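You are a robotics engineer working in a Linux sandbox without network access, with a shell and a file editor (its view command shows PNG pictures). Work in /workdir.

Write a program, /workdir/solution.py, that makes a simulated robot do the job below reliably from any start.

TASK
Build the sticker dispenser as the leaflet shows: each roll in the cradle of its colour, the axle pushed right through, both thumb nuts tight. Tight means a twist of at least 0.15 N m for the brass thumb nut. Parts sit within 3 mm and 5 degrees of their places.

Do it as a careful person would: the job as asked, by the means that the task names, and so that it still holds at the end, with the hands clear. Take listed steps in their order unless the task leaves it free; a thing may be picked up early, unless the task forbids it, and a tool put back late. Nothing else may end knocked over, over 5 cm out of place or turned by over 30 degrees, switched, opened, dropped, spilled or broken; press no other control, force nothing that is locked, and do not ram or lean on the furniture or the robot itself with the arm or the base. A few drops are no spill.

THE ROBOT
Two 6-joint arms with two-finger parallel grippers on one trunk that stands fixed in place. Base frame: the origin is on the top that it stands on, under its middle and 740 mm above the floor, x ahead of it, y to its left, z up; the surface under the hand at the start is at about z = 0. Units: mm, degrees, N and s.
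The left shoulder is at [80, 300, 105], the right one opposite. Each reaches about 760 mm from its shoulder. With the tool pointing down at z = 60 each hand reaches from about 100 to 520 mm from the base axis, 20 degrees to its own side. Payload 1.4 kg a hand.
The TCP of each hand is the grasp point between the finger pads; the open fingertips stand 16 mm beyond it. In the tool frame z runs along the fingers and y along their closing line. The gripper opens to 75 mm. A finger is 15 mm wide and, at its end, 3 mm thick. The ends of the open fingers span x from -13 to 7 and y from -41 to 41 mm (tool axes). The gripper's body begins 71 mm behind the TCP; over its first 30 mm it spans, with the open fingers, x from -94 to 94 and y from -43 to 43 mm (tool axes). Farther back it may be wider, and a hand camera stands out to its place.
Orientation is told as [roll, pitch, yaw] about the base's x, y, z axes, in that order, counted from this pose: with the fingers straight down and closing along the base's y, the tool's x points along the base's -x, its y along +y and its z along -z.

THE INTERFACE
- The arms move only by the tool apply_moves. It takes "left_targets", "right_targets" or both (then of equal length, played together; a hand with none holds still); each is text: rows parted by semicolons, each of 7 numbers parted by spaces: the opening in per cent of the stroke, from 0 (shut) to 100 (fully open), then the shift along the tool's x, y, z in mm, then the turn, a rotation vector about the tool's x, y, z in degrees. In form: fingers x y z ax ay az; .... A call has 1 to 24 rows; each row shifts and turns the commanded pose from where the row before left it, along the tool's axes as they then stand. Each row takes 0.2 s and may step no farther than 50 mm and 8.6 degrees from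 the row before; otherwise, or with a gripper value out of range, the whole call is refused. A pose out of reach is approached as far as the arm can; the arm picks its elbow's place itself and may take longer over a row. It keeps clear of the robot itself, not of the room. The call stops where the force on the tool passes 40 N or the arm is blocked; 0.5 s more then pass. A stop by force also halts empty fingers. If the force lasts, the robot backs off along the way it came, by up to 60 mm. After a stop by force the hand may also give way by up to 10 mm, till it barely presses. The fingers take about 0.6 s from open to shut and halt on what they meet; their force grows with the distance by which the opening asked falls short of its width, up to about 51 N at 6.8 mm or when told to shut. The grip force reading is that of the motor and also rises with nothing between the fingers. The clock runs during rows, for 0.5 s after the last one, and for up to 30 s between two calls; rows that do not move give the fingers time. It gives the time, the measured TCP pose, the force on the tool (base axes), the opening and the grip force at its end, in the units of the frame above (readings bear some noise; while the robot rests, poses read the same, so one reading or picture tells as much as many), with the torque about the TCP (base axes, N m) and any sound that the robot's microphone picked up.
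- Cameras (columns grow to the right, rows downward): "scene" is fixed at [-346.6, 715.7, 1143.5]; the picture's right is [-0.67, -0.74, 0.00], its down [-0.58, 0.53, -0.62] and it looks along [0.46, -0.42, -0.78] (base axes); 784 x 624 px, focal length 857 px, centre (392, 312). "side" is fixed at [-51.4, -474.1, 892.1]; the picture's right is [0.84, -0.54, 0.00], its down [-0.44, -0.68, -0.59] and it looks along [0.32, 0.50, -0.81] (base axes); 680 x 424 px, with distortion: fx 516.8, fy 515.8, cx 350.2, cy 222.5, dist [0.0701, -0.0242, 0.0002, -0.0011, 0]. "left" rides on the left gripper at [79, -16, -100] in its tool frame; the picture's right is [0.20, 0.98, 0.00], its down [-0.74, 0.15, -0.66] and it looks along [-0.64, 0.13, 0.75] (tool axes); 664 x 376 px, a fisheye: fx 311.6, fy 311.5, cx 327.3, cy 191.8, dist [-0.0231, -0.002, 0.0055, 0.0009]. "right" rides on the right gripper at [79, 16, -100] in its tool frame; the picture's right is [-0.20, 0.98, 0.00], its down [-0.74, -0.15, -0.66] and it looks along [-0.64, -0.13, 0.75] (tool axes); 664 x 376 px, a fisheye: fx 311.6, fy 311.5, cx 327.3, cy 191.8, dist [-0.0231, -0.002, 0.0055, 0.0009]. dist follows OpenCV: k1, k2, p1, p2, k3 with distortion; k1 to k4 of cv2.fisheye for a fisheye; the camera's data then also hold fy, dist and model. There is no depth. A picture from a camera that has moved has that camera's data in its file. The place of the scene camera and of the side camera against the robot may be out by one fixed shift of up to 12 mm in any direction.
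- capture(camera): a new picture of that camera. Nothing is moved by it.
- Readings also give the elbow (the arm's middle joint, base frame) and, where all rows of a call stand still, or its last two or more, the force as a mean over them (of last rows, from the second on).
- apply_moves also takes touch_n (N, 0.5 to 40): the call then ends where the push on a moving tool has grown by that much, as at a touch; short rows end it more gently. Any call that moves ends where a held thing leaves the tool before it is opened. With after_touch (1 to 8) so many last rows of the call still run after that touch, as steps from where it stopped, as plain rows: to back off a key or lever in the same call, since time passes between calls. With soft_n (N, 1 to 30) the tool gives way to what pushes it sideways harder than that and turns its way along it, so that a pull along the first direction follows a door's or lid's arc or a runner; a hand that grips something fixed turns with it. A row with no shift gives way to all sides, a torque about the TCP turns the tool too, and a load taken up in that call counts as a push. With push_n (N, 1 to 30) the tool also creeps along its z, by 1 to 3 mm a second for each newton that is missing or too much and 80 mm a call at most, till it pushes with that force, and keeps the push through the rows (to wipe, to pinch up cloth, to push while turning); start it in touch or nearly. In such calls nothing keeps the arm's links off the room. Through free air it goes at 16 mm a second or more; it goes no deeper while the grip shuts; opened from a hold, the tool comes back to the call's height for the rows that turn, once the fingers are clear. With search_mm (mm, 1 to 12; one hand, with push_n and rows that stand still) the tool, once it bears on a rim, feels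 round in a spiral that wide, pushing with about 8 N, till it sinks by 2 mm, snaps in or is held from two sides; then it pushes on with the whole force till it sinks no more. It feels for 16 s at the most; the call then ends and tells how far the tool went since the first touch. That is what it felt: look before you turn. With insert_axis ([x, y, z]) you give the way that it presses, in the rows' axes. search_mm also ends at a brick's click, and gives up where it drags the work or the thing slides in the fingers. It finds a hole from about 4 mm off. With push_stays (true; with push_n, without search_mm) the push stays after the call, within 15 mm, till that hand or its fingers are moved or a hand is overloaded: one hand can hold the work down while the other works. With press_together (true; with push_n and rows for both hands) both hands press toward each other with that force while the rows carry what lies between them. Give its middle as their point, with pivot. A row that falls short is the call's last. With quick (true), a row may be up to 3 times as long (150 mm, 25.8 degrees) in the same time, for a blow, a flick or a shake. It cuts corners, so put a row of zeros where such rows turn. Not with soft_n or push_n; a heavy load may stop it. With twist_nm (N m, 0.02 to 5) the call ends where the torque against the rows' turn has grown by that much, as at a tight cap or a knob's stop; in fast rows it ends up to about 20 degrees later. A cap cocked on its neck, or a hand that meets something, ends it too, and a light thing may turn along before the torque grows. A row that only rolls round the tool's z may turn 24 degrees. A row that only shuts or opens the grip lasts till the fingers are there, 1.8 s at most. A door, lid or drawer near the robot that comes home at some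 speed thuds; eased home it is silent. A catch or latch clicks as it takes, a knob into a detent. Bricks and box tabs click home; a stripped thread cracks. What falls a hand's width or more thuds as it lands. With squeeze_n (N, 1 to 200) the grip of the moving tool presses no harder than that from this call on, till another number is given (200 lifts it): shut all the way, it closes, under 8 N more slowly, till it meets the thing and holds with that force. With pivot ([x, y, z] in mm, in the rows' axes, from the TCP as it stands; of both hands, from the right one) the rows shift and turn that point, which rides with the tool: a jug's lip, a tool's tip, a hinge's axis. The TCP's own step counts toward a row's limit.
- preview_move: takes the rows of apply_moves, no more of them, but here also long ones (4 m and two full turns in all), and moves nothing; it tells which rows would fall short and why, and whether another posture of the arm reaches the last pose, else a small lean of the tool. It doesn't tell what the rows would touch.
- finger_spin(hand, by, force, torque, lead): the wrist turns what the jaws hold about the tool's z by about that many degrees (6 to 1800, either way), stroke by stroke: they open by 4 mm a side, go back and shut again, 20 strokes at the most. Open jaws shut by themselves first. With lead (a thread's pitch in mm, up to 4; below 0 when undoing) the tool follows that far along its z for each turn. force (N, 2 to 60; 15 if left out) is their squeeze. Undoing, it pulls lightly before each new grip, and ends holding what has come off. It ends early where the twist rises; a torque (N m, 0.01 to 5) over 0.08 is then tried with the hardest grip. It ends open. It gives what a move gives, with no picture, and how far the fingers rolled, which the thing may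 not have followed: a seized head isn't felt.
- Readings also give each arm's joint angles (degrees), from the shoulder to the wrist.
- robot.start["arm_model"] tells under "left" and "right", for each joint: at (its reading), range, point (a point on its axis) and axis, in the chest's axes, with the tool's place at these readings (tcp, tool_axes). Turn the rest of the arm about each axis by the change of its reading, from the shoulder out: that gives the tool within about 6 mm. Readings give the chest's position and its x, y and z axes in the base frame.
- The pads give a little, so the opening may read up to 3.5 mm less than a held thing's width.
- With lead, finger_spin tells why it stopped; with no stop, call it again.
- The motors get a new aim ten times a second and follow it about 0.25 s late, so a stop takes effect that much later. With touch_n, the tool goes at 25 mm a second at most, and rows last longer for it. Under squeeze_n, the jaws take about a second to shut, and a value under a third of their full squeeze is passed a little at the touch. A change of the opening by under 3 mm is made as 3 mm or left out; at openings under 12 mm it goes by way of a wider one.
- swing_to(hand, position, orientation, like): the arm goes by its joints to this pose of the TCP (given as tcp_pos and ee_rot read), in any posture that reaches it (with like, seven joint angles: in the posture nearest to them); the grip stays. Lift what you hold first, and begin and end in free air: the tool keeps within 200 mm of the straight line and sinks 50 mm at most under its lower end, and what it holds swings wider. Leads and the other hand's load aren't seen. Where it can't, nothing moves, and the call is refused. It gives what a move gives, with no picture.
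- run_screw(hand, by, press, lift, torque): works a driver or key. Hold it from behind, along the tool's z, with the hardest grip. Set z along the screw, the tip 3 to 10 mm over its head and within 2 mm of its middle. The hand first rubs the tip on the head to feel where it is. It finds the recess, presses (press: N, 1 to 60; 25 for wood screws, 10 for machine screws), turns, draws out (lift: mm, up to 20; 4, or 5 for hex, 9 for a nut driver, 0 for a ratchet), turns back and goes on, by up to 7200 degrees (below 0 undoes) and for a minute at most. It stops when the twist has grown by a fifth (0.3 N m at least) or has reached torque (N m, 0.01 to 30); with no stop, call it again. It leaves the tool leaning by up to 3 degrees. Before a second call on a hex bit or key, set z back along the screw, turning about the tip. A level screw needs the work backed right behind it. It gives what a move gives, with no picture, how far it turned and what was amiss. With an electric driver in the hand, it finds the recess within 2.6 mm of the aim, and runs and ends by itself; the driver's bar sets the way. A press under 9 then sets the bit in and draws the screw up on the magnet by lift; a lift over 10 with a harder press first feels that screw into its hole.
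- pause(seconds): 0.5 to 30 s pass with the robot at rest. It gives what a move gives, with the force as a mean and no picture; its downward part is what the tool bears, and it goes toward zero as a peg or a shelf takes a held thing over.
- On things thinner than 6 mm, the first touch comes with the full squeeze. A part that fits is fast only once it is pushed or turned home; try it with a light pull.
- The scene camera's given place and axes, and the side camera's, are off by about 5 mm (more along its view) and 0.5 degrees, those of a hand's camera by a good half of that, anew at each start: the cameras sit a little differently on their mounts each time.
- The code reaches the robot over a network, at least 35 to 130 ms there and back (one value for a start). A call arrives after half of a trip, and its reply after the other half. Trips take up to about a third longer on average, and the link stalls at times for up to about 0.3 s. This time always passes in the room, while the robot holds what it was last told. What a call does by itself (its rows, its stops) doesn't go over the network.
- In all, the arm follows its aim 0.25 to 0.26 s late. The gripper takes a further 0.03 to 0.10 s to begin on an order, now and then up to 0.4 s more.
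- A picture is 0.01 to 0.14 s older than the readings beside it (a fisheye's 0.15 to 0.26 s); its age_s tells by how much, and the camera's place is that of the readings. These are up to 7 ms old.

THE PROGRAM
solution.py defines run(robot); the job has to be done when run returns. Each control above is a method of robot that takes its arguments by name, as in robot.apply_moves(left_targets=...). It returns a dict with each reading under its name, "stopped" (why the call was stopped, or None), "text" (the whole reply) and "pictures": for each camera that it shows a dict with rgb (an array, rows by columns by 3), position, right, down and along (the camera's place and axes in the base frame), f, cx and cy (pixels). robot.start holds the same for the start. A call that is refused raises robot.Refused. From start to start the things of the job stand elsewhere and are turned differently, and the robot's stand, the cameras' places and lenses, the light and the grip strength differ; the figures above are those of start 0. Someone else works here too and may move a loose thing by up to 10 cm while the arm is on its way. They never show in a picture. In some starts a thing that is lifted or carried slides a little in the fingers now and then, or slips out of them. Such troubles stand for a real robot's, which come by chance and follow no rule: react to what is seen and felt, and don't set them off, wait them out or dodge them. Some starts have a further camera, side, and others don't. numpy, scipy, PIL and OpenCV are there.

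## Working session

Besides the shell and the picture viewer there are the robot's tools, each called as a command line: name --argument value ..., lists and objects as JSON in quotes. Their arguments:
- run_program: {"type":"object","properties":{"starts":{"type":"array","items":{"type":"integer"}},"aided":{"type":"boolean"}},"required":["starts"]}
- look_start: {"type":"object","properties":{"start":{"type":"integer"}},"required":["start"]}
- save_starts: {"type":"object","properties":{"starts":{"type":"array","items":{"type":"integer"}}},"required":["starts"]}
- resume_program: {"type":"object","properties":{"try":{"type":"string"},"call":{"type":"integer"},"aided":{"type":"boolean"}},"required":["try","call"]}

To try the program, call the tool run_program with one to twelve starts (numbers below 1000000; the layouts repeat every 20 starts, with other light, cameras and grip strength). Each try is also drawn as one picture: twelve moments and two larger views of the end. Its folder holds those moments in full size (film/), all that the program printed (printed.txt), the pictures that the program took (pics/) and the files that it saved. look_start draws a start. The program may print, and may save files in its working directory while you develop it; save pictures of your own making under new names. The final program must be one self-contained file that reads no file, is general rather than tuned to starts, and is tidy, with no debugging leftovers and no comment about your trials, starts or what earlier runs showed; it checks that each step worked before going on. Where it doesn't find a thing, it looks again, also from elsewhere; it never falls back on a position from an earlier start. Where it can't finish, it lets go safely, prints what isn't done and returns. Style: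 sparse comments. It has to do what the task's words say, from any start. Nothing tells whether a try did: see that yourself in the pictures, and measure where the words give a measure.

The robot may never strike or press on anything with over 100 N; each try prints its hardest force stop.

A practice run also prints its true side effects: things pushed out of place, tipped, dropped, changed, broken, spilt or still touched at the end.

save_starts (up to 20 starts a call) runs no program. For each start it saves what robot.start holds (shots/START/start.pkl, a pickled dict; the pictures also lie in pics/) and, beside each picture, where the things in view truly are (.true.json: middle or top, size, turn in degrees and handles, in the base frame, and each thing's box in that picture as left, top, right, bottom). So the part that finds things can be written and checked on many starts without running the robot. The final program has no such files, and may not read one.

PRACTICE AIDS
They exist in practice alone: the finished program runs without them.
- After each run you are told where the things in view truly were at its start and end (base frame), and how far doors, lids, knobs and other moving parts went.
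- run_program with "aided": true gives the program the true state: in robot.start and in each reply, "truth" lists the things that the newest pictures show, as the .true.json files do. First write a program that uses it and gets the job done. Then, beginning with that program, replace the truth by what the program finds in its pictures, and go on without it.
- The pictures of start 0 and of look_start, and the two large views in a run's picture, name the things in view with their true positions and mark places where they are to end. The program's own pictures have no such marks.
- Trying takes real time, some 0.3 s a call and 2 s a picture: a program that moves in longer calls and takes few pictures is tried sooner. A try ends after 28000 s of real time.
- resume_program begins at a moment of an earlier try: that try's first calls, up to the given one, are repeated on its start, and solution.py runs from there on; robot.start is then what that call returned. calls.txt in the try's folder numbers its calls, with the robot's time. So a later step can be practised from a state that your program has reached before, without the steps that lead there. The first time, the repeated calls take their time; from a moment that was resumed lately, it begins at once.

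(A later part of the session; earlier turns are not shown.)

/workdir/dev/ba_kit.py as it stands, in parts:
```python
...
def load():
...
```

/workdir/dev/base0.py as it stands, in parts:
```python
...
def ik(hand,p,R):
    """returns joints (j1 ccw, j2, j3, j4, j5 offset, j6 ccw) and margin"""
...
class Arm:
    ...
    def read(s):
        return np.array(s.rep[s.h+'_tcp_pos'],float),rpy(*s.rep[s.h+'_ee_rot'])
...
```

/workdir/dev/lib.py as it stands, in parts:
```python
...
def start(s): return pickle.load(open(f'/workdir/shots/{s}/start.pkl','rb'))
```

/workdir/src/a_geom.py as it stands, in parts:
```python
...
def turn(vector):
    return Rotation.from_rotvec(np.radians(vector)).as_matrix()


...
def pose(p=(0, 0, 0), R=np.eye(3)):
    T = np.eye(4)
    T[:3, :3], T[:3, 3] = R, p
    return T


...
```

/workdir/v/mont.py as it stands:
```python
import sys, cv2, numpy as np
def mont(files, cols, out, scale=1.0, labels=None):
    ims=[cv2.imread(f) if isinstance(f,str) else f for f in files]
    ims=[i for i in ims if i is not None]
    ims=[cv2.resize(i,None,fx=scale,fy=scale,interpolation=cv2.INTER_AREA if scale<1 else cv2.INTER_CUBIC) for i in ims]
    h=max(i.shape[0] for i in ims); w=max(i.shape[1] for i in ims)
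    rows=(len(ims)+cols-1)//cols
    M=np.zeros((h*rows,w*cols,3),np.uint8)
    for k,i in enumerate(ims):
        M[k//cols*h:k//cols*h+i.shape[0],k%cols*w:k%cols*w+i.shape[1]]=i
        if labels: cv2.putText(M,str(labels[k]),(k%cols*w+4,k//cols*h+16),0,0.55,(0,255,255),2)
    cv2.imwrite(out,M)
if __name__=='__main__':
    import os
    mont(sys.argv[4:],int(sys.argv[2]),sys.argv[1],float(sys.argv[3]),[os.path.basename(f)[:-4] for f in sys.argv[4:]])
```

View /workdir/start0/pics/000_scene.png

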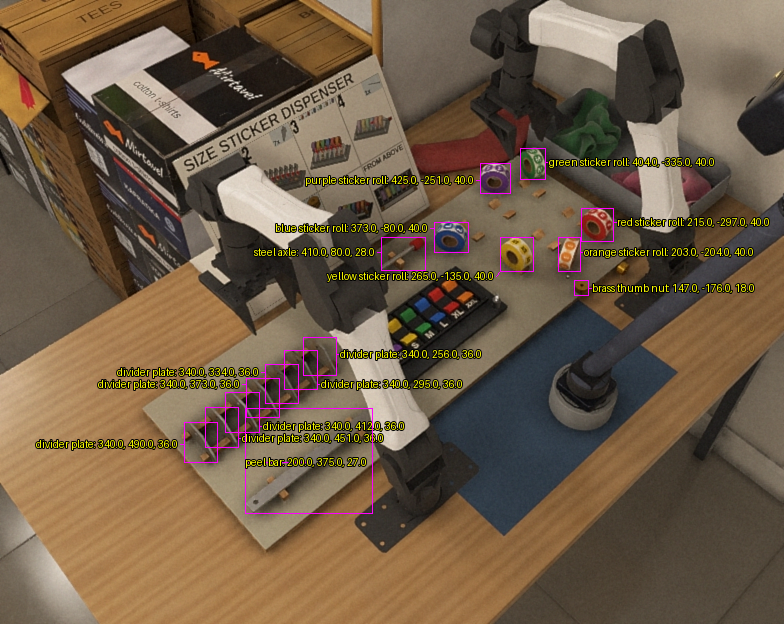

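View /workdir/v/m.png

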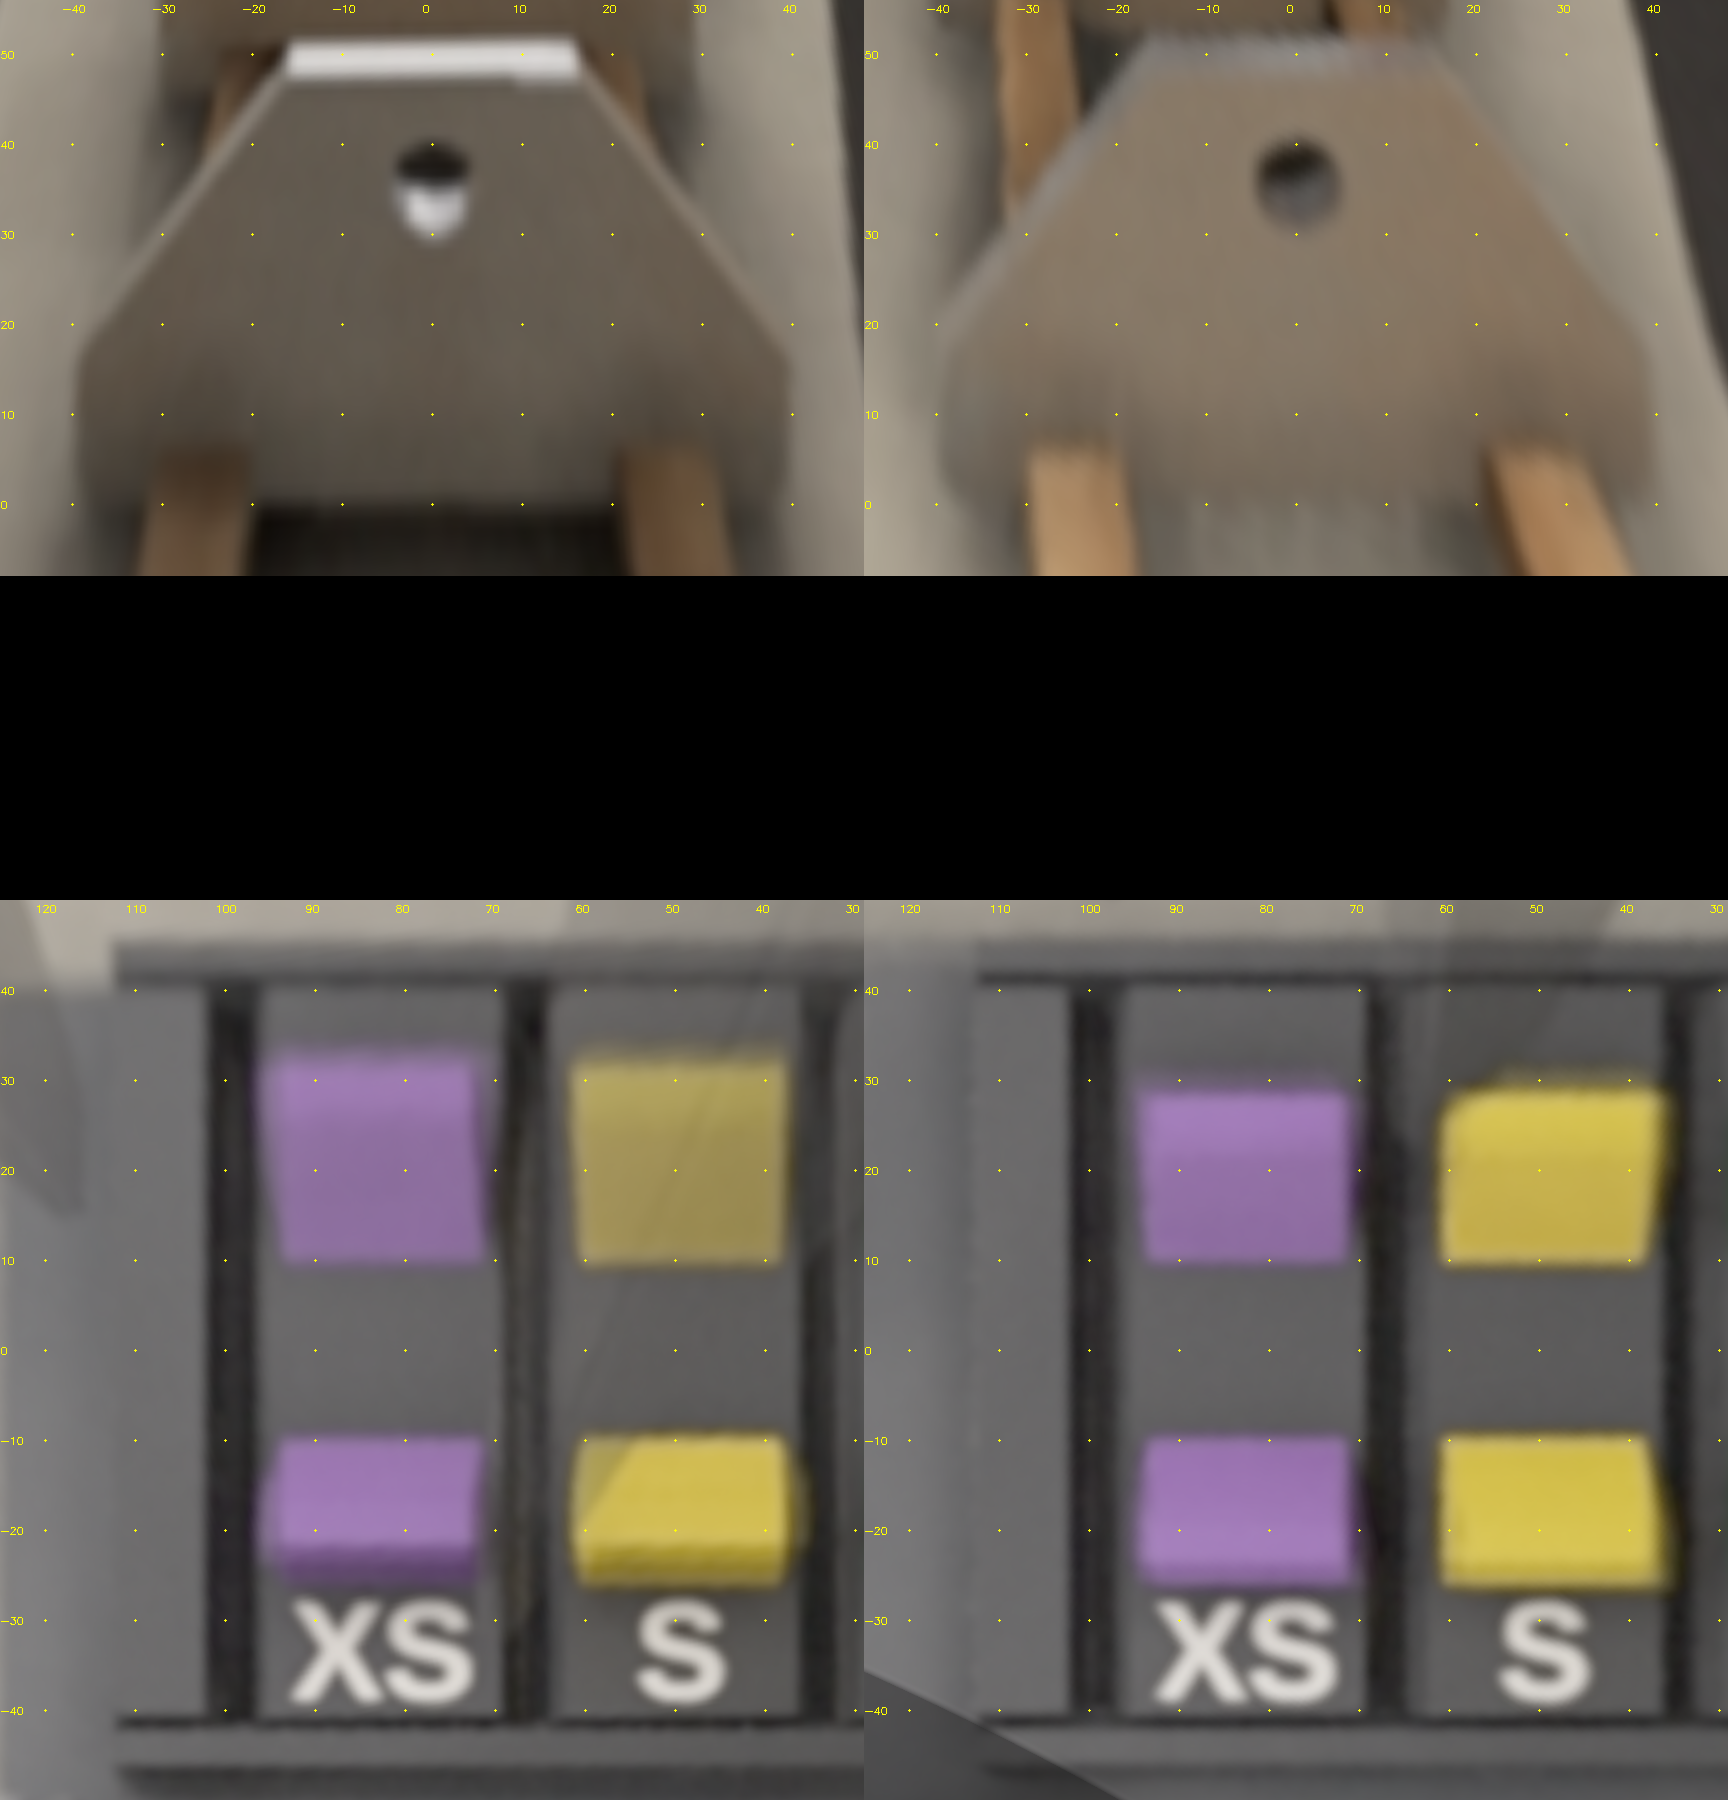

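```bash
cd /workdir; cat > dev/fkerr.py <<'EOF'
exec(open('/workdir/dev/ba_kit.py').read().split("if __name__=='__main__':\n    V=")[0])
sys.path.insert(0,'dev')
from base0 import ik
val,PT=pickle.load(open('dev/kit3.pkl','rb'))
V=load()
print({k:round(v,2) for k,v in val.items()})
out=[]
for h in ('left','right'):
    print(h)
    for i in sorted(PT):
        v=V[i]
        if v.h!=h: continue
        Tt=PT[i]@inv(v.mount)
        q0,_=ik(h,v.tcp[:3,3],v.tcp[:3,:3]); q1,_=ik(h,Tt[:3,3],Tt[:3,:3])
        out.append((i,h,v.tcp,Tt,q0))
        print(i,v.tag,q0.round(0),'dq',q1-q0,'d',gap(v.tcp,Tt).round(1))
pickle.dump(out,open('dev/fk1.pkl','wb'))
EOF
python dev/fkerr.py; python -c "
import pickle,numpy as np
np.set_printoptions(precision=3,suppress=True)
s=pickle.load(open('/workdir/shots/1/start.pkl','rb'));print(s['arm_model']['left']);print(s.keys())"
```

```text
{'bx': np.float64(-9.91), 'by': np.float64(-0.05), 'pitch': np.float64(33.04), 'ww': np.float64(10.97), 'wi': np.float64(9.81), 'wo': np.float64(25.93), 'wm': np.float64(19.38), 'wz0': np.float64(30.11), 'wzi': np.float64(29.83), 'wz1': np.float64(36.76), 'wz2': np.float64(36.95), 'fx0': np.float64(-85.58), 'fx1': np.float64(39.47), 'fy': np.float64(129.56), 'fz': np.float64(21.47), 'rx': np.float64(45.99), 'ry': np.float64(112.89), 'rz': np.float64(29.41), 'sx': np.float64(-71.97), 'sy': np.float64(114.14), 'sr': np.float64(6.94), 'sz': np.float64(37.75), 'tr': np.float64(2.97), 'tz': np.float64(51.83), 'tz1': np.float64(49.57), 'kx0': np.float64(-149.46), 'kx1': np.float64(168.42), 'ky0': np.float64(-438.95), 'ky1': np.float64(439.75), 'kz': np.float64(11.99), 'cw': np.float64(10.77), 'ci': np.float64(9.99), 'co': np.float64(25.46), 'cz': np.float64(18.47), 'czo': np.float64(19.34), 'cm': np.float64(19.43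), 'rrx': np.float64(24.92), 'rrw': np.float64(4.82), 'rrz': np.float64(21.94), 'rrg': np.float64(4.05), 'rre': np.float64(13.82), 'vy0': np.float64(-60.11), 'vy1': np.float64(80.07), 'vw': np.float64(4.85), 'vx': np.float64(15.96), 'vz': np.float64(29.16), 'vi': np.float64(5.28), 'qy0': np.float64(220.24), 'qy1': np.float64(370.0), 'qw': np.float64(4.5), 'qx': np.float64(19.62), 'qz': np.float64(24.19), 'pa': np.float64(38.02), 'pz0': np.float64(3.42), 'pz1': np.float64(15.66), 'pt': np.float64(16.06), 'ph': np.float64(35.31), 'pr': np.float64(5.02), 'pw': np.float64(39.84), 'pH': np.float64(47.64), 'pT': 1.5, 'bh': np.float64(113.93), 'br': np.float64(3.56), 'bz': np.float64(24.34), 'bt': np.float64(4.52), 'bl': np.float64(125.84), 'bw': np.float64(9.89), 'ar': np.float64(3.69), 'az': np.float64(27.46), 'ak': np.float64(-101.59), 'ak0': np.float64(-121.91), 'akr': np.float64(9.69), 'at': np.float64(122.87), 'at1': np.float64(117.61), 'atr': np.float64(1.6)}
left
0 fing [ 43.  11.  94.  75.   0. -43.] dq [-1.59  0.79 -0.63  1.66  1.61  1.66] d [-0.1 -5.8  0.7  0.   2.4  0. ]
5 base [-31.   9. 104.  67.  -1.  31.] dq [-0.07  1.3  -1.48  1.65  2.36  0.32] d [3.2 5.4 0.  2.8 0.1 0.2]
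6 base [-39.  24.  80.  84.  -6.  39.] dq [-0.05  1.07 -1.61  1.66  2.95  0.46] d [ 4.8  6.2 -0.4  3.  -1.  -0. ]
7 base [-48.  26.  80.  73.  -0.  48.] dq [ 0.04  1.44 -1.92  2.14  2.76  0.29] d [ 5.5  6.1 -1.5  3.1 -0.9  0.3]
8 base [-56.  11. 101.  52.  11.  35.] dq [ 0.34  1.23 -1.04  1.51  2.35 -0.13] d [ 6.4  6.8 -2.4  2.7 -0.9  0.8]
9 base [-42.  25.  81.  83.   1.  -3.] dq [-0.18  1.62 -2.28  1.9   2.43  0.2 ] d [ 5.4  3.2  1.8  2.6 -0.7 -0.4]
10 base [-42.  21.  91.  79.  11. -47.] dq [ 0.19  2.06 -2.52  1.98  2.09  0.21] d [ 6.9  2.6  2.8  2.5 -0.3 -0. ]
11 base [-31.   9. 104.  67.   0. -99.] dq [-0.6   2.28 -2.53  2.38  2.19  0.57] d [ 3.1  1.7  1.   3.   0.7 -0.1]
12 base [-42.   6. 109.  71.  12. -18.] dq [ 0.33  1.47 -1.49  1.07  2.23 -0.06] d [ 6.9  3.9  2.5  2.4 -0.7  0. ]
13 base [-45. -11. 124.  49.  17.  42.] dq [ 0.2   1.21 -0.71  1.03  2.24 -0.16] d [ 4.1  6.5 -1.3  2.7 -0.4  0.7]
14 base [-33.  11. 102.  67.   0.  72.] dq [-0.49  1.34 -1.58  1.77  2.61  0.41] d [ 2.4  4.2 -1.5  3.  -0.1 -0.1]
15 base [-31.  12. 100.  67.   0. 111.] dq [-0.68  1.43 -1.73  2.07  2.6   0.68] d [ 1.3  3.6 -2.2  3.1  0.1 -0. ]
16 base [-37.   3.  99.  78.   0.   8.] dq [ 0.1   1.33 -1.21  1.24  2.39  0.25] d [ 4.7  5.4  0.1  2.7 -0.4  0.3]
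17 left [-8. 15. 93. 72.  0. 78.] dq [-0.77  1.31 -1.65  2.07  2.46  1.04] d [-0.7  2.7 -1.4  2.7  1.3  0.2]
18 left [-3. 14. 96. 72.  0. 33.] dq [-0.96  1.28 -1.47  1.71  2.18  0.95] d [-0.5  0.8 -0.3  2.3  1.4 -0.1]
19 left [ -3. -10. 123.  47.   1.   3.] dq [-0.99  1.29 -0.85  1.15  2.24  0.99] d [-1.   1.3 -1.8  1.9  1.5  0.7]
20 left [ 24.  16.  91.  72.  -0. -54.] dq [-1.47  1.31 -1.57  1.88  1.67  1.44] d [ 0.8 -4.1  1.3  0.9  2.1 -0. ]
21 left [  30.   21.   85.   74.   -0. -110.] dq [-1.82  1.57 -1.89  2.48  1.88  1.87] d [ 1.1 -6.5 -0.2  0.6  2.8  0. ]
22 left [  47.   -3.  115.   68.    0. -108.] dq [-2.43  0.85 -0.26  1.43  1.48  2.42] d [ 1.2 -7.9 -1.4 -0.3  2.5 -0. ]
23 left [ 44.  -5. 117.  68.  -0. -44.] dq [-1.7   0.9  -0.44  1.31  1.63  1.58] d [-0.8 -4.1  0.3  0.   2.4 -0.1]
24 left [ 30. -33. 136.  66.  -6. -29.] dq [-2.    1.09 -0.15  0.58  2.09  2.16] d [-2.5 -1.5 -1.4  0.6  2.3  0.5]
25 left [ 30. -33. 136.  66.  -6. -30.] dq [-2.02  1.12 -0.16  0.57  2.11  2.18] d [-2.4 -1.5 -1.5  0.6  2.3  0.5]
26 left [ 30. -33. 136.  66.  -6. -30.] dq [-2.03  1.09 -0.15  0.59  2.11  2.21] d [-2.5 -1.5 -1.4  0.6  2.3  0.5]
27 left [ 30. -33. 136.  66.  -6. -29.] dq [-2.02  1.1  -0.16  0.6   2.1   2.18] d [-2.5 -1.5 -1.4  0.6  2.3  0.5]
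28 left [  35.  -32.  136.   65.   -7. -105.] dq [-3.38  0.87 -0.    0.6   2.31  3.44] d [-1.3 -5.1 -2.6  0.4  2.4  0.4]
29 left [ 24. -45. 141.  66. -10. -65.] dq [-2.96  1.22  0.09 -0.14  2.55  3.22] d [-1.4 -1.3 -2.8  0.8  2.1  0.8]
62 rack [ 12.  14.  91.  76.  -0. -12.] dq [-1.18  1.67 -1.77  2.08  1.83  1.14] d [-0.4 -1.6  0.5  1.4  2.3 -0.1]
63 rack2 [ 4. 11. 98. 71. -0. 25.] dq [-0.8   1.17 -1.32  1.7   2.08  1.04] d [-1.1  1.3  0.1  2.   1.7  0.2]
64 rack3 [-7. 14. 95. 71. -0. 86.] dq [-0.77  1.3  -1.58  2.    2.47  1.09] d [-0.7  2.8 -1.9  2.7  1.4  0.3]
65 bar [ 20. -11. 122.  69.   0. -20.] dq [-1.71  1.16 -0.7   0.97  1.84  1.7 ] d [-0.5 -1.4  0.6  1.3  1.9 -0. ]
66 bar2 [ -7.  -9. 125.  64.  -0.   7.] dq [-0.62  1.48 -1.13  1.04  2.12  0.85] d [1.1 3.4 0.5 2.3 1.1 0.2]
67 base [-38.  17.  89.  74.  -0.  38.] dq [-0.07  1.33 -1.64  1.75  2.55  0.37] d [ 4.2  5.3 -0.7  2.9 -0.5  0.3]
68 base2 [-27.  18.  95.  66.  -0.  27.] dq [-0.5   1.34 -1.9   1.95  2.35  0.48] d [ 2.1  3.1  0.7  2.7  0.1 -0. ]
69 base3 [-22.   7. 110.  64.  -0.  22.] dq [-0.57  1.43 -1.53  1.6   2.31  0.61] d [ 1.8  3.3  0.2  2.7  0.5 -0. ]
70 base4 [-26.  11. 104.  65.  -0. -53.] dq [-0.15  1.87 -2.2   1.93  2.06  0.52] d [3.8 3.6 1.8 2.5 0.5 0.3]
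71 base5 [-33.  36.  73.  85.   2.  -7.] dq [ 0.01  2.02 -3.19  2.41  2.3   0.32] d [ 6.2  3.7  2.3  2.6 -0.2 -0.3]
72 axle [-21.  33.  73.  66.   3.  20.] dq [-0.62  1.56 -2.16  2.24  2.13  0.39] d [-0.2  1.7 -1.1  2.5  0.8  0. ]
73 axle2 [-39.  43.  55.  66.  12.  37.] dq [-0.16  2.06 -3.23  2.99  2.34  0.24] d [ 2.4  5.  -1.9  2.8 -0.   0.7]
right
48 fing [ 43.   4. 101.  75.   1. -43.] dq [-0.19 -0.29  0.66 -0.45  0.48  1.12] d [-1.  -1.1 -1.3  0.4  0.2  0.9]
53 right [ 51.  29.  74.  77.   0. -51.] dq [-0.26 -0.23  0.99 -0.77  0.26  1.22] d [ 0.3 -2.1 -2.7  0.2  0.2  1. ]
54 right [52. 29. 74. 77.  0. -7.] dq [-0.37 -0.26  1.13 -0.81  0.48  1.27] d [ 0.6 -2.2 -3.2  0.3  0.4  0.9]
55 right [50. 28. 76. 77. -0. 40.] dq [-0.19  0.    0.63 -0.43  0.86  1.42] d [-0.6  0.1 -3.1  0.4  0.8  1.2]
56 right [48. 29. 74. 77. -0. 82.] dq [-0.31  0.28  0.06  0.1   1.08  1.53] d [-0.5  0.8 -2.9  0.4  1.1  1.2]
57 right [38. 28. 78. 65. -1. -8.] dq [-0.02 -0.12  0.74 -0.47  0.57  1.29] d [-1.4 -0.4 -2.4  0.2  0.4  1.4]
58 right [ 22.   1. 100.  79.  -1. -22.] dq [ 0.09 -0.41  0.53 -0.53  0.65  1.18] d [-1.   1.1 -0.6  0.8 -0.1  1.3]
59 right [ 28.  17.  82.  81.  -0. -88.] dq [-0.37  0.22 -0.13  0.2   0.57  1.62] d [-0.7 -1.1 -0.2  0.4  0.5  1.2]
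60 right [ 29. -26. 128.  78.  -0.  30.] dq [-0.6  -0.49  0.55 -0.61  1.04  1.42] d [ 0.2  1.  -2.   1.2  0.   0.8]
61 right [ 10. -12. 112.  79.  -0.  80.] dq [-0.19 -0.51  0.28 -0.22  1.35  1.48] d [-0.   3.1 -0.5  1.4 -0.2  1.3]
74 rolls [ 14.   5.  93.  81.   0. -13.] dq [-0.35 -0.39  0.47 -0.53  1.01  1.29] d [-0.1  0.4 -0.3  1.1 -0.2  0.9]
75 nuts [ 26.  -9. 125.  64.   1. -26.] dq [-0.38 -0.34  0.47 -0.44  0.77  1.32] d [-0.6 -0.2 -0.7  0.8  0.   0.9]
76 roll [39. 12. 97. 72. -0. 50.] dq [-0.53 -0.11  0.35 -0.21  0.93  1.38] d [ 0.3 -0.7 -1.5  0.7  0.6  0.8]
77 base6 [52. 38. 58. 82.  0. 38.] dq [-0.54 -0.27  1.18 -0.94  0.89  1.52] d [ 1.7 -1.3 -3.6  0.6  0.7  1. ]
{'at': [0.49, 25.29, 0.0, 76.6, 79.0, 89.63, 0.66], 'range': [[-148.0, 173.0], [-88.0, 118.0], [0.0, 0.0], [2.0, 175.0], [-88.0, 88.0], [2.0, 178.0], [-118.0, 118.0]], 'point': [[60.0, 300.0, -40.9], [80.0, 299.8, 0.0], [80.0, 299.8, 0.0], [192.8, 298.8, 238.7], [444.9, 296.7, 247.0], [483.2, 296.4, 172.4], [443.2, 296.5, 137.7]], 'axis': [[0.0, 0.0, -1.0], [0.0085, 1.0, 0.0], [0.0, 0.0, 0.0], [0.0085, 1.0, 0.0], [0.0085, 1.0, 0.0], [0.9998, -0.0085, -0.0155], [0.0156, 0.0063, 0.9999]], 'slides': [False, False, False, False, False, False, False], 'tcp': [397.1, 295.5, 7.4], 'tool_axes': [[-0.9999, -0.003, 0.0156], [-0.0031, 1.0, -0.0062], [-0.0156, -0.0063, -0.9999]]}
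dict_keys(['stopped', 'text', 'time_s', 'left_tcp_pos', 'left_ee_rot', 'left_contact_force', 'left_wrist_torque', 'left_width', 'left_grasp_force', 'left_joint angles', 'left_elbow', 'right_tcp_pos', 'right_ee_rot', 'right_contact_force', 'right_wrist_torque', 'right_width', 'right_grasp_force', 'right_joint angles', 'right_elbow', 'chest position', 'chest axes', 'pictures', 'arm_model'])
```

```bash
cd /workdir; cat > dev/fkerr2.py <<'EOF'
exec(open('/workdir/dev/lib.py').read())
D=pickle.load(open('dev/fk1.pkl','rb'))
SY={'left':300.,'right':-300.}
def chain(h,q):
    T=pose([60,SY[h],105],turn(Z*q[0])); F=[(T,Z)]
    T=T@pose([20,0,0],turn(Y*q[1])); F.append((T,Y))
    T=T@pose([0,0,264],turn(Y*q[2])); F.append((T,Y))
    T=T@pose([-60,0,245],turn(Y*q[3])); F.append((T,Y))
    T=T@pose([0,0,74],turn(-X*q[4])); F.append((T,-X))
    T=T@pose([44,0,0],turn(-Z*q[5])); F.append((T,-Z))
    return F,T@pose([0,0,166.3])
for h in('left','right'):
    rows=[];ys=[];ids=[]
    for i,hh,Tr,Tt,q in D:
        if hh!=h or i in(0,48): continue
        F,T=chain(h,q)
        if i in(5,53):print(gap(T,Tr))
        J=np.array([np.r_[np.cross(f[:3,:3]@a,T[:3,3]-f[:3,3])*np.pi/180,f[:3,:3]@a] for f,a in F]).T
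        # gravity torques
        masses=[(1.2,(F[1][0][:3,3]+F[2][0][:3,3])/2,1),(1.,(F[2][0][:3,3]+F[3][0][:3,3])/2,2),(.4,F[4][0][:3,3],3),(1.,act(T,[10,0,-110]),5)]
        tau=np.array([sum(m*9.81e-3*np.cross(c-f[:3,3],-Z)@(f[:3,:3]@a) for m,c,k in masses if k>=j) for j,(f,a) in enumerate(F)])
        p=T[:3,3]-F[0][0][:3,3]
        base=np.array([np.r_[np.cross(a,p)*np.pi/180,a] for a in (X,Y)]+[np.r_[a,0,0,0] for a in (X,Y,Z)]).T
        R=T[:3,:3]
        tool=np.array([np.r_[R@a,0,0,0] for a in (X,Y,Z)]+[np.r_[0,0,0,R@a] for a in (X,Y)]).T
        link=np.array([np.r_[F[k][0][:3,2],0,0,0] for k in(1,2)]).T
        rows.append(dict(off=J,sag=(J*tau)[:,1:5],base=base,tool=tool,link=link,gain=J*(q-[0,10,90,70,0,0])/100));ys.append(gap(Tr,Tt));ids.append(i)
    W=np.array([1,1,1,4,4,4.])
    sg=dict(off=3,sag=.5,base=3,tool=2,link=2,gain=1.)
    for keys in (['off'],['off','base'],['off','sag'],['off','sag','base'],['off','sag','base','tool'],['off','sag','base','tool','link'],['off','sag','base','tool','gain']):
        A=np.array([np.hstack([r[k] for k in keys]) for r in rows]);y=np.array(ys)
        pr=np.concatenate([np.full(rows[0][k].shape[1],sg[k]) for k in keys])
        Aw=(A*W[:,None]).reshape(-1,A.shape[2]);yw=(y*W).ravel()
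        x=np.linalg.solve(Aw.T@Aw/.25+np.diag(pr**-2.),Aw.T@yw/.25)
        res=y-A@x
        print(h,keys,'rms',res.std(0),'\n    ',x)
        if keys==['off','sag','base','tool']: keep=np.c_[ids,res]
    print(keep)
EOF
python dev/fkerr2.py
```

```text
[ -6.11 -22.39   0.19   0.     0.    -0.  ]
left ['off'] rms [1.59 3.53 1.9  0.34 0.25 0.16] 
     [-0.58  1.14 -0.96  1.3   2.07  0.68]
left ['off', 'base'] rms [1.1  1.21 0.99 0.19 0.22 0.16] 
     [-0.48  0.32 -0.03  1.81  2.12  0.58 -0.02 -0.54  7.51 -2.93 -2.37]
left ['off', 'sag'] rms [1.59 3.53 1.16 0.27 0.27 0.16] 
     [-0.57  1.49 -6.55  1.03  2.07  0.66 -0.05  1.29 -0.72  2.35]
left ['off', 'sag', 'base'] rms [0.95 0.98 0.96 0.11 0.18 0.16] 
     [-0.59 -0.06 -0.59  1.72  2.22  0.69  0.05  0.22  0.51  1.83 -0.11 -0.5   7.89 -2.7  -0.89]
left ['off', 'sag', 'base', 'tool'] rms [0.44 0.77 0.89 0.09 0.15 0.16] 
     [-0.59 -0.04 -0.8   1.77  2.24  0.7   0.04  0.24  0.32  0.85 -0.03 -0.36  7.49 -3.86 -1.35 -0.47  1.54 -0.38  0.12 -0.22]
left ['off', 'sag', 'base', 'tool', 'link'] rms [0.46 0.75 0.87 0.09 0.15 0.16] 
     [-0.58  0.2  -1.19  1.6   2.24  0.68  0.03  0.32  0.19  0.85 -0.04 -0.36  7.67 -3.97 -1.4  -0.45  1.51 -0.96  0.11 -0.21 -0.4  -0.96]
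left ['off', 'sag', 'base', 'tool', 'gain'] rms [0.42 0.72 0.85 0.08 0.14 0.15] 
     [-0.63 -0.22 -1.33  1.97  2.26  0.69  0.1   0.27  0.01  0.34 -0.06 -0.41  6.79 -3.86 -2.85 -0.58  1.46 -0.37  0.11 -0.24 -0.38 -0.92 -0.16 -0.79 -1.05 -0.06]
[[ 5.   -0.14  0.4  -0.15 -0.07  0.07  0.11]
 [ 6.    0.22  1.16 -0.27  0.01 -0.5   0.18]
 [ 7.    0.51  0.45 -0.65  0.09 -0.09  0.19]
 [ 8.    0.7   0.3  -0.78  0.06 -0.01  0.2 ]
 [ 9.   -0.69 -0.7   0.85 -0.12 -0.18 -0.15]
 [10.    0.3   0.52  0.53 -0.03  0.09  0.25]
 [11.   -0.3  -0.18  0.81  0.19  0.14 -0.18]
 [12.    0.19  0.39 -0.   -0.15 -0.14  0.17]
 [13.    0.13  0.07 -0.7   0.08  0.05  0.06]
 [14.    0.12 -0.96 -1.55 -0.06 -0.02 -0.22]
 [15.    0.11 -0.79 -2.19 -0.1   0.04 -0.15]
 [16.   -0.14  0.38 -0.   -0.03 -0.1   0.22]
 [17.    0.31  0.82 -1.65 -0.03  0.13  0.12]
 [18.   -0.14 -0.87 -0.66 -0.08  0.07 -0.14]
 [19.    0.07 -0.57  0.64  0.05 -0.09 -0.11]
 [20.    0.6  -0.98  1.4   0.02 -0.16 -0.16]
 [21.    0.45 -0.91  0.2   0.11  0.11 -0.1 ]
 [22.    0.59 -1.28 -1.27 -0.08 -0.11 -0.13]
 [23.   -0.24  0.56  0.37 -0.07  0.07 -0.25]
 [24.   -0.46  0.64  0.81 -0.    0.08 -0.01]
 [25.   -0.43  0.67  0.78  0.    0.1  -0.  ]
 [26.   -0.47  0.59  0.83  0.    0.09  0.01]
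 [27.   -0.49  0.6   0.85 -0.01  0.09 -0.  ]
 [28.   -0.3  -0.31 -0.41  0.2  -0.16 -0.05]
 [29.   -0.13  0.41  0.61  0.13 -0.22  0.17]
 [62.   -0.16 -1.09  0.34 -0.17  0.42 -0.17]
 [63.   -0.3   0.51 -0.2  -0.11  0.09  0.11]
 [64.    0.7   1.3  -2.   -0.05  0.08  0.18]
 [65.    0.35 -0.78  0.31  0.01 -0.02 -0.13]
 [66.    0.08  0.15  0.04 -0.03  0.08  0.11]
 [67.    0.22  0.06 -0.39 -0.05 -0.1   0.16]
 [68.   -0.5  -1.21  0.76 -0.1  -0.09 -0.16]
 [69.   -0.68 -1.   -0.28  0.    0.11 -0.1 ]
 [70.    0.19  1.08  1.6  -0.03 -0.07  0.24]
 [71.    0.79  0.77  0.76 -0.13 -0.13  0.16]
 [72.   -1.19 -1.12  0.11 -0.13 -0.01 -0.36]
 [73.    0.33  0.81  0.52 -0.01 -0.04  0.05]]
[-16.4   34.18   0.21   0.    -0.     0.  ]
right ['off'] rms [0.77 1.1  1.23 0.29 0.28 0.17] 
     [-0.47 -0.04  0.47 -0.43  0.82  1.54]
right ['off', 'base'] rms [0.82 1.   0.39 0.22 0.24 0.17] 
     [-0.58  0.3   0.61 -0.56  1.72  1.64 -0.51 -0.91  1.09 -1.77  0.32]
right ['off', 'sag'] rms [0.77 0.98 0.6  0.17 0.2  0.17] 
     [-0.46 -0.83  0.97 -0.2   0.79  1.53  0.11 -0.1   0.5   1.73]
right ['off', 'sag', 'base'] rms [0.73 0.84 0.34 0.13 0.18 0.17] 
     [-0.41 -0.29  0.32 -0.42  1.37  1.47  0.07  0.15  0.47  1.84 -0.2  -0.77  1.91 -1.04  0.58]
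right ['off', 'sag', 'base', 'tool'] rms [0.62 0.72 0.32 0.1  0.11 0.17] 
     [-0.33 -0.16  0.45 -0.36  1.42  1.39  0.06  0.12  0.25  0.14 -0.2  -0.83  2.26 -0.81 -0.43 -0.48 -0.83 -1.19  0.05 -0.36]
right ['off', 'sag', 'base', 'tool', 'link'] rms [0.61 0.7  0.34 0.1  0.11 0.17] 
     [-0.27 -0.1   0.57 -0.4   1.38  1.34  0.06  0.1   0.3   0.16 -0.17 -0.81  2.81 -0.62 -0.47 -0.51 -0.85 -1.18  0.04 -0.35  0.13 -0.9 ]
right ['off', 'sag', 'base', 'tool', 'gain'] rms [0.6  0.7  0.32 0.09 0.1  0.16] 
     [-0.11 -0.21  0.01  0.13  1.35  1.29  0.08  0.1   0.15  0.08 -0.14 -0.81  2.18 -1.14 -1.81 -0.59 -0.83 -0.52  0.04 -0.37 -0.36 -0.06  0.14 -0.81 -0.19  0.03]
[[53.    0.37 -0.12  0.21  0.19 -0.24 -0.1 ]
 [54.    0.18 -0.88 -0.29 -0.01 -0.09 -0.16]
 [55.   -0.8   0.67 -0.38 -0.05  0.05  0.18]
 [56.   -0.14  0.83 -0.23 -0.01  0.09  0.15]
 [57.   -1.35  1.29 -0.19 -0.1   0.04  0.09]
 [58.   -0.52  0.74  0.17 -0.07 -0.05  0.2 ]
 [59.    0.58 -0.88  0.81  0.04  0.14  0.18]
 [60.    0.4  -0.27 -0.26  0.03  0.03 -0.24]
 [61.   -0.23  0.48  0.26 -0.09 -0.1   0.23]
 [74.   -0.1  -0.33  0.04  0.11  0.03 -0.12]
 [75.    0.02  0.08  0.21  0.02  0.18 -0.11]
 [76.    0.6  -0.78  0.   -0.12  0.05 -0.21]
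 [77.    1.06 -0.86 -0.35  0.24 -0.13 -0.09]]
```

```bash
cd /workdir; sed -i 's/T=T@pose(\[44,0,0\],turn(-Z\*q\[5\]))/T=T@pose([0,0,0],turn(-Z*q[5]))/; s/return F,T@pose(\[0,0,166.3\])/return F,T@pose([44,0,166.3])/' dev/fkerr2.py; python dev/fkerr2.py
```

```text
[-0.  0. -0.  0.  0. -0.]
left ['off'] rms [1.6  3.45 2.06 0.35 0.25 0.16] 
     [-0.51  1.08 -0.99  1.37  2.06  0.61]
left ['off', 'base'] rms [1.11 1.18 0.5  0.18 0.21 0.16] 
     [-0.49  0.23 -0.04  1.9   2.19  0.55 -0.1  -0.53  7.81 -2.74 -2.37]
left ['off', 'sag'] rms [1.63 2.97 1.42 0.29 0.26 0.16] 
     [-0.54  1.55 -4.23  1.37  2.09  0.62 -0.07  0.71 -0.17  1.38]
left ['off', 'sag', 'base'] rms [1.05 0.94 0.41 0.11 0.14 0.16] 
     [-0.6  -0.18 -0.01  2.09  2.27  0.66  0.04 -0.01  0.52  0.52 -0.15 -0.35  7.9  -2.31 -2.4 ]
left ['off', 'sag', 'base', 'tool'] rms [0.42 0.77 0.41 0.09 0.14 0.16] 
     [-0.58 -0.2   0.31  1.78  2.3   0.68  0.04 -0.02  0.56  0.71 -0.14 -0.37  7.94 -3.67 -2.29  0.48  1.59 -1.1   0.09  0.08]
left ['off', 'sag', 'base', 'tool', 'link'] rms [0.44 0.76 0.41 0.09 0.14 0.16] 
     [-0.57 -0.31  0.46  1.82  2.31  0.66  0.05 -0.04  0.62  0.75 -0.14 -0.37  7.89 -3.79 -2.1   0.56  1.57 -1.27  0.1   0.1  -0.35  0.48]
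left ['off', 'sag', 'base', 'tool', 'gain'] rms [0.41 0.74 0.4  0.09 0.13 0.15] 
     [-0.6   0.17 -0.43  2.2   2.32  0.67  0.    0.04  0.26  0.33 -0.16 -0.44  7.5  -3.7  -3.56 -0.04  1.55 -0.41  0.07 -0.08 -0.24  0.41 -0.08 -0.87 -1.37 -0.01]
[[ 5.   -0.08  0.3   0.36 -0.06  0.08  0.13]
 [ 6.    0.39  0.95  0.47  0.05 -0.47  0.23]
 [ 7.    0.51  0.25  0.09  0.13 -0.04  0.2 ]
 [ 8.    0.56  0.05 -0.87  0.09  0.04  0.14]
 [ 9.   -0.74 -0.91  0.08 -0.1  -0.12 -0.13]
 [10.    0.24  0.61 -0.86 -0.01  0.17  0.25]
 [11.   -0.31 -0.44 -0.1   0.27  0.24 -0.17]
 [12.    0.3   0.3  -0.77 -0.15 -0.08  0.14]
 [13.   -0.04 -0.18 -0.14  0.11  0.08 -0.03]
 [14.    0.16 -1.05  0.42 -0.02 -0.   -0.21]
 [15.    0.16 -0.88  0.59 -0.02  0.08 -0.14]
 [16.   -0.02  0.04 -0.37 -0.01 -0.05  0.23]
 [17.    0.32  0.91  0.51  0.02  0.14  0.13]
 [18.   -0.16 -0.77 -0.03 -0.06  0.05 -0.13]
 [19.    0.05 -0.48 -0.12  0.06 -0.1  -0.13]
 [20.    0.49 -0.85  0.42  0.03 -0.16 -0.15]
 [21.    0.32 -0.77  0.43  0.12  0.16 -0.09]
 [22.    0.34 -1.02 -0.8  -0.07 -0.1  -0.12]
 [23.   -0.5   0.83 -0.21 -0.03  0.02 -0.24]
 [24.   -0.37  0.87  0.05  0.01  0.04  0.01]
 [25.   -0.34  0.9   0.02  0.02  0.07  0.02]
 [26.   -0.39  0.82  0.07  0.02  0.06  0.03]
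 [27.   -0.4   0.83  0.09  0.01  0.06  0.02]
 [28.   -0.16 -0.23 -0.26  0.2  -0.12 -0.07]
 [29.    0.46  0.5  -0.13  0.14 -0.22  0.17]
 [62.   -0.22 -0.99 -0.35 -0.16  0.4  -0.16]
 [63.   -0.36  0.65  0.25 -0.09  0.06  0.12]
 [64.    0.66  1.41  0.39  0.    0.09  0.19]
 [65.    0.22 -0.59 -0.17  0.03 -0.06 -0.12]
 [66.    0.11  0.24  0.13 -0.02  0.05  0.12]
 [67.    0.27 -0.15  0.14 -0.03 -0.06  0.17]
 [68.   -0.49 -1.26  0.97 -0.09 -0.08 -0.15]
 [69.   -0.59 -1.03  0.06  0.01  0.09 -0.09]
 [70.    0.21  0.88  0.1  -0.   -0.02  0.25]
 [71.    0.63  0.74 -0.04 -0.12 -0.09  0.18]
 [72.   -1.27 -1.12 -0.52 -0.12  0.01 -0.38]
 [73.    0.27  0.56  0.01  0.03 -0.01 -0.01]]
[ 0.  0. -0.  0. -0.  0.]
right ['off'] rms [0.7  1.02 1.17 0.29 0.28 0.17] 
     [-0.32 -0.06  0.47 -0.42  0.82  1.39]
right ['off', 'base'] rms [0.78 0.81 0.4  0.22 0.24 0.17] 
     [-0.49  0.26  0.54 -0.47  1.71  1.55 -0.52 -0.88  0.82 -1.4  -0.03]
right ['off', 'sag'] rms [0.66 0.96 0.43 0.16 0.17 0.17] 
     [-0.32 -0.86  2.04 -0.2   0.79  1.39  0.11 -0.35  0.6   0.53]
right ['off', 'sag', 'base'] rms [0.68 0.71 0.33 0.11 0.14 0.17] 
     [-0.3  -0.37  1.79 -0.36  1.33  1.36  0.08 -0.21  0.57  0.57 -0.18 -0.76  1.84 -0.76  0.31]
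right ['off', 'sag', 'base', 'tool'] rms [0.64 0.69 0.27 0.11 0.11 0.17] 
     [-0.29 -0.25  1.98 -0.27  1.33  1.35  0.07 -0.26  0.29  0.1  -0.14 -0.76  2.14 -0.58 -1.31 -0.37  0.03 -1.64  0.04 -0.33]
right ['off', 'sag', 'base', 'tool', 'link'] rms [0.62 0.66 0.28 0.11 0.11 0.17] 
     [-0.26 -0.16  2.24 -0.37  1.24  1.32  0.07 -0.32  0.34  0.13 -0.07 -0.71  2.65 -0.09 -0.74 -0.39  0.01 -1.62  0.03 -0.3  -0.32 -1.19]
right ['off', 'sag', 'base', 'tool', 'gain'] rms [0.6  0.68 0.26 0.09 0.1  0.16] 
     [-0.1  -0.27  1.61  0.29  1.22  1.29  0.09 -0.3   0.2  -0.05 -0.05 -0.72  1.84 -0.75 -2.42 -0.71  0.03 -0.64  0.03 -0.4  -0.38 -0.19 -0.04 -1.08 -0.18  0.04]
[[53.    0.3  -0.24 -0.23  0.18 -0.23 -0.1 ]
 [54.    0.2  -0.94 -0.35 -0.   -0.1  -0.16]
 [55.   -0.79  0.63 -0.05 -0.05  0.03  0.17]
 [56.   -0.23  0.71  0.22 -0.02  0.09  0.15]
 [57.   -1.52  1.02 -0.54 -0.14  0.08  0.1 ]
 [58.   -0.47  0.85 -0.05 -0.06 -0.06  0.2 ]
 [59.    0.48 -0.85 -0.04  0.05  0.14  0.18]
 [60.    0.39 -0.13 -0.04  0.01  0.06 -0.24]
 [61.   -0.19  0.64  0.55 -0.07 -0.1   0.23]
 [74.    0.03 -0.21  0.01  0.13 -0.   -0.12]
 [75.    0.17  0.19  0.08  0.05  0.15 -0.11]
 [76.    0.58 -0.79  0.38 -0.11  0.03 -0.21]
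 [77.    1.12 -0.88  0.02  0.25 -0.15 -0.1 ]]
```

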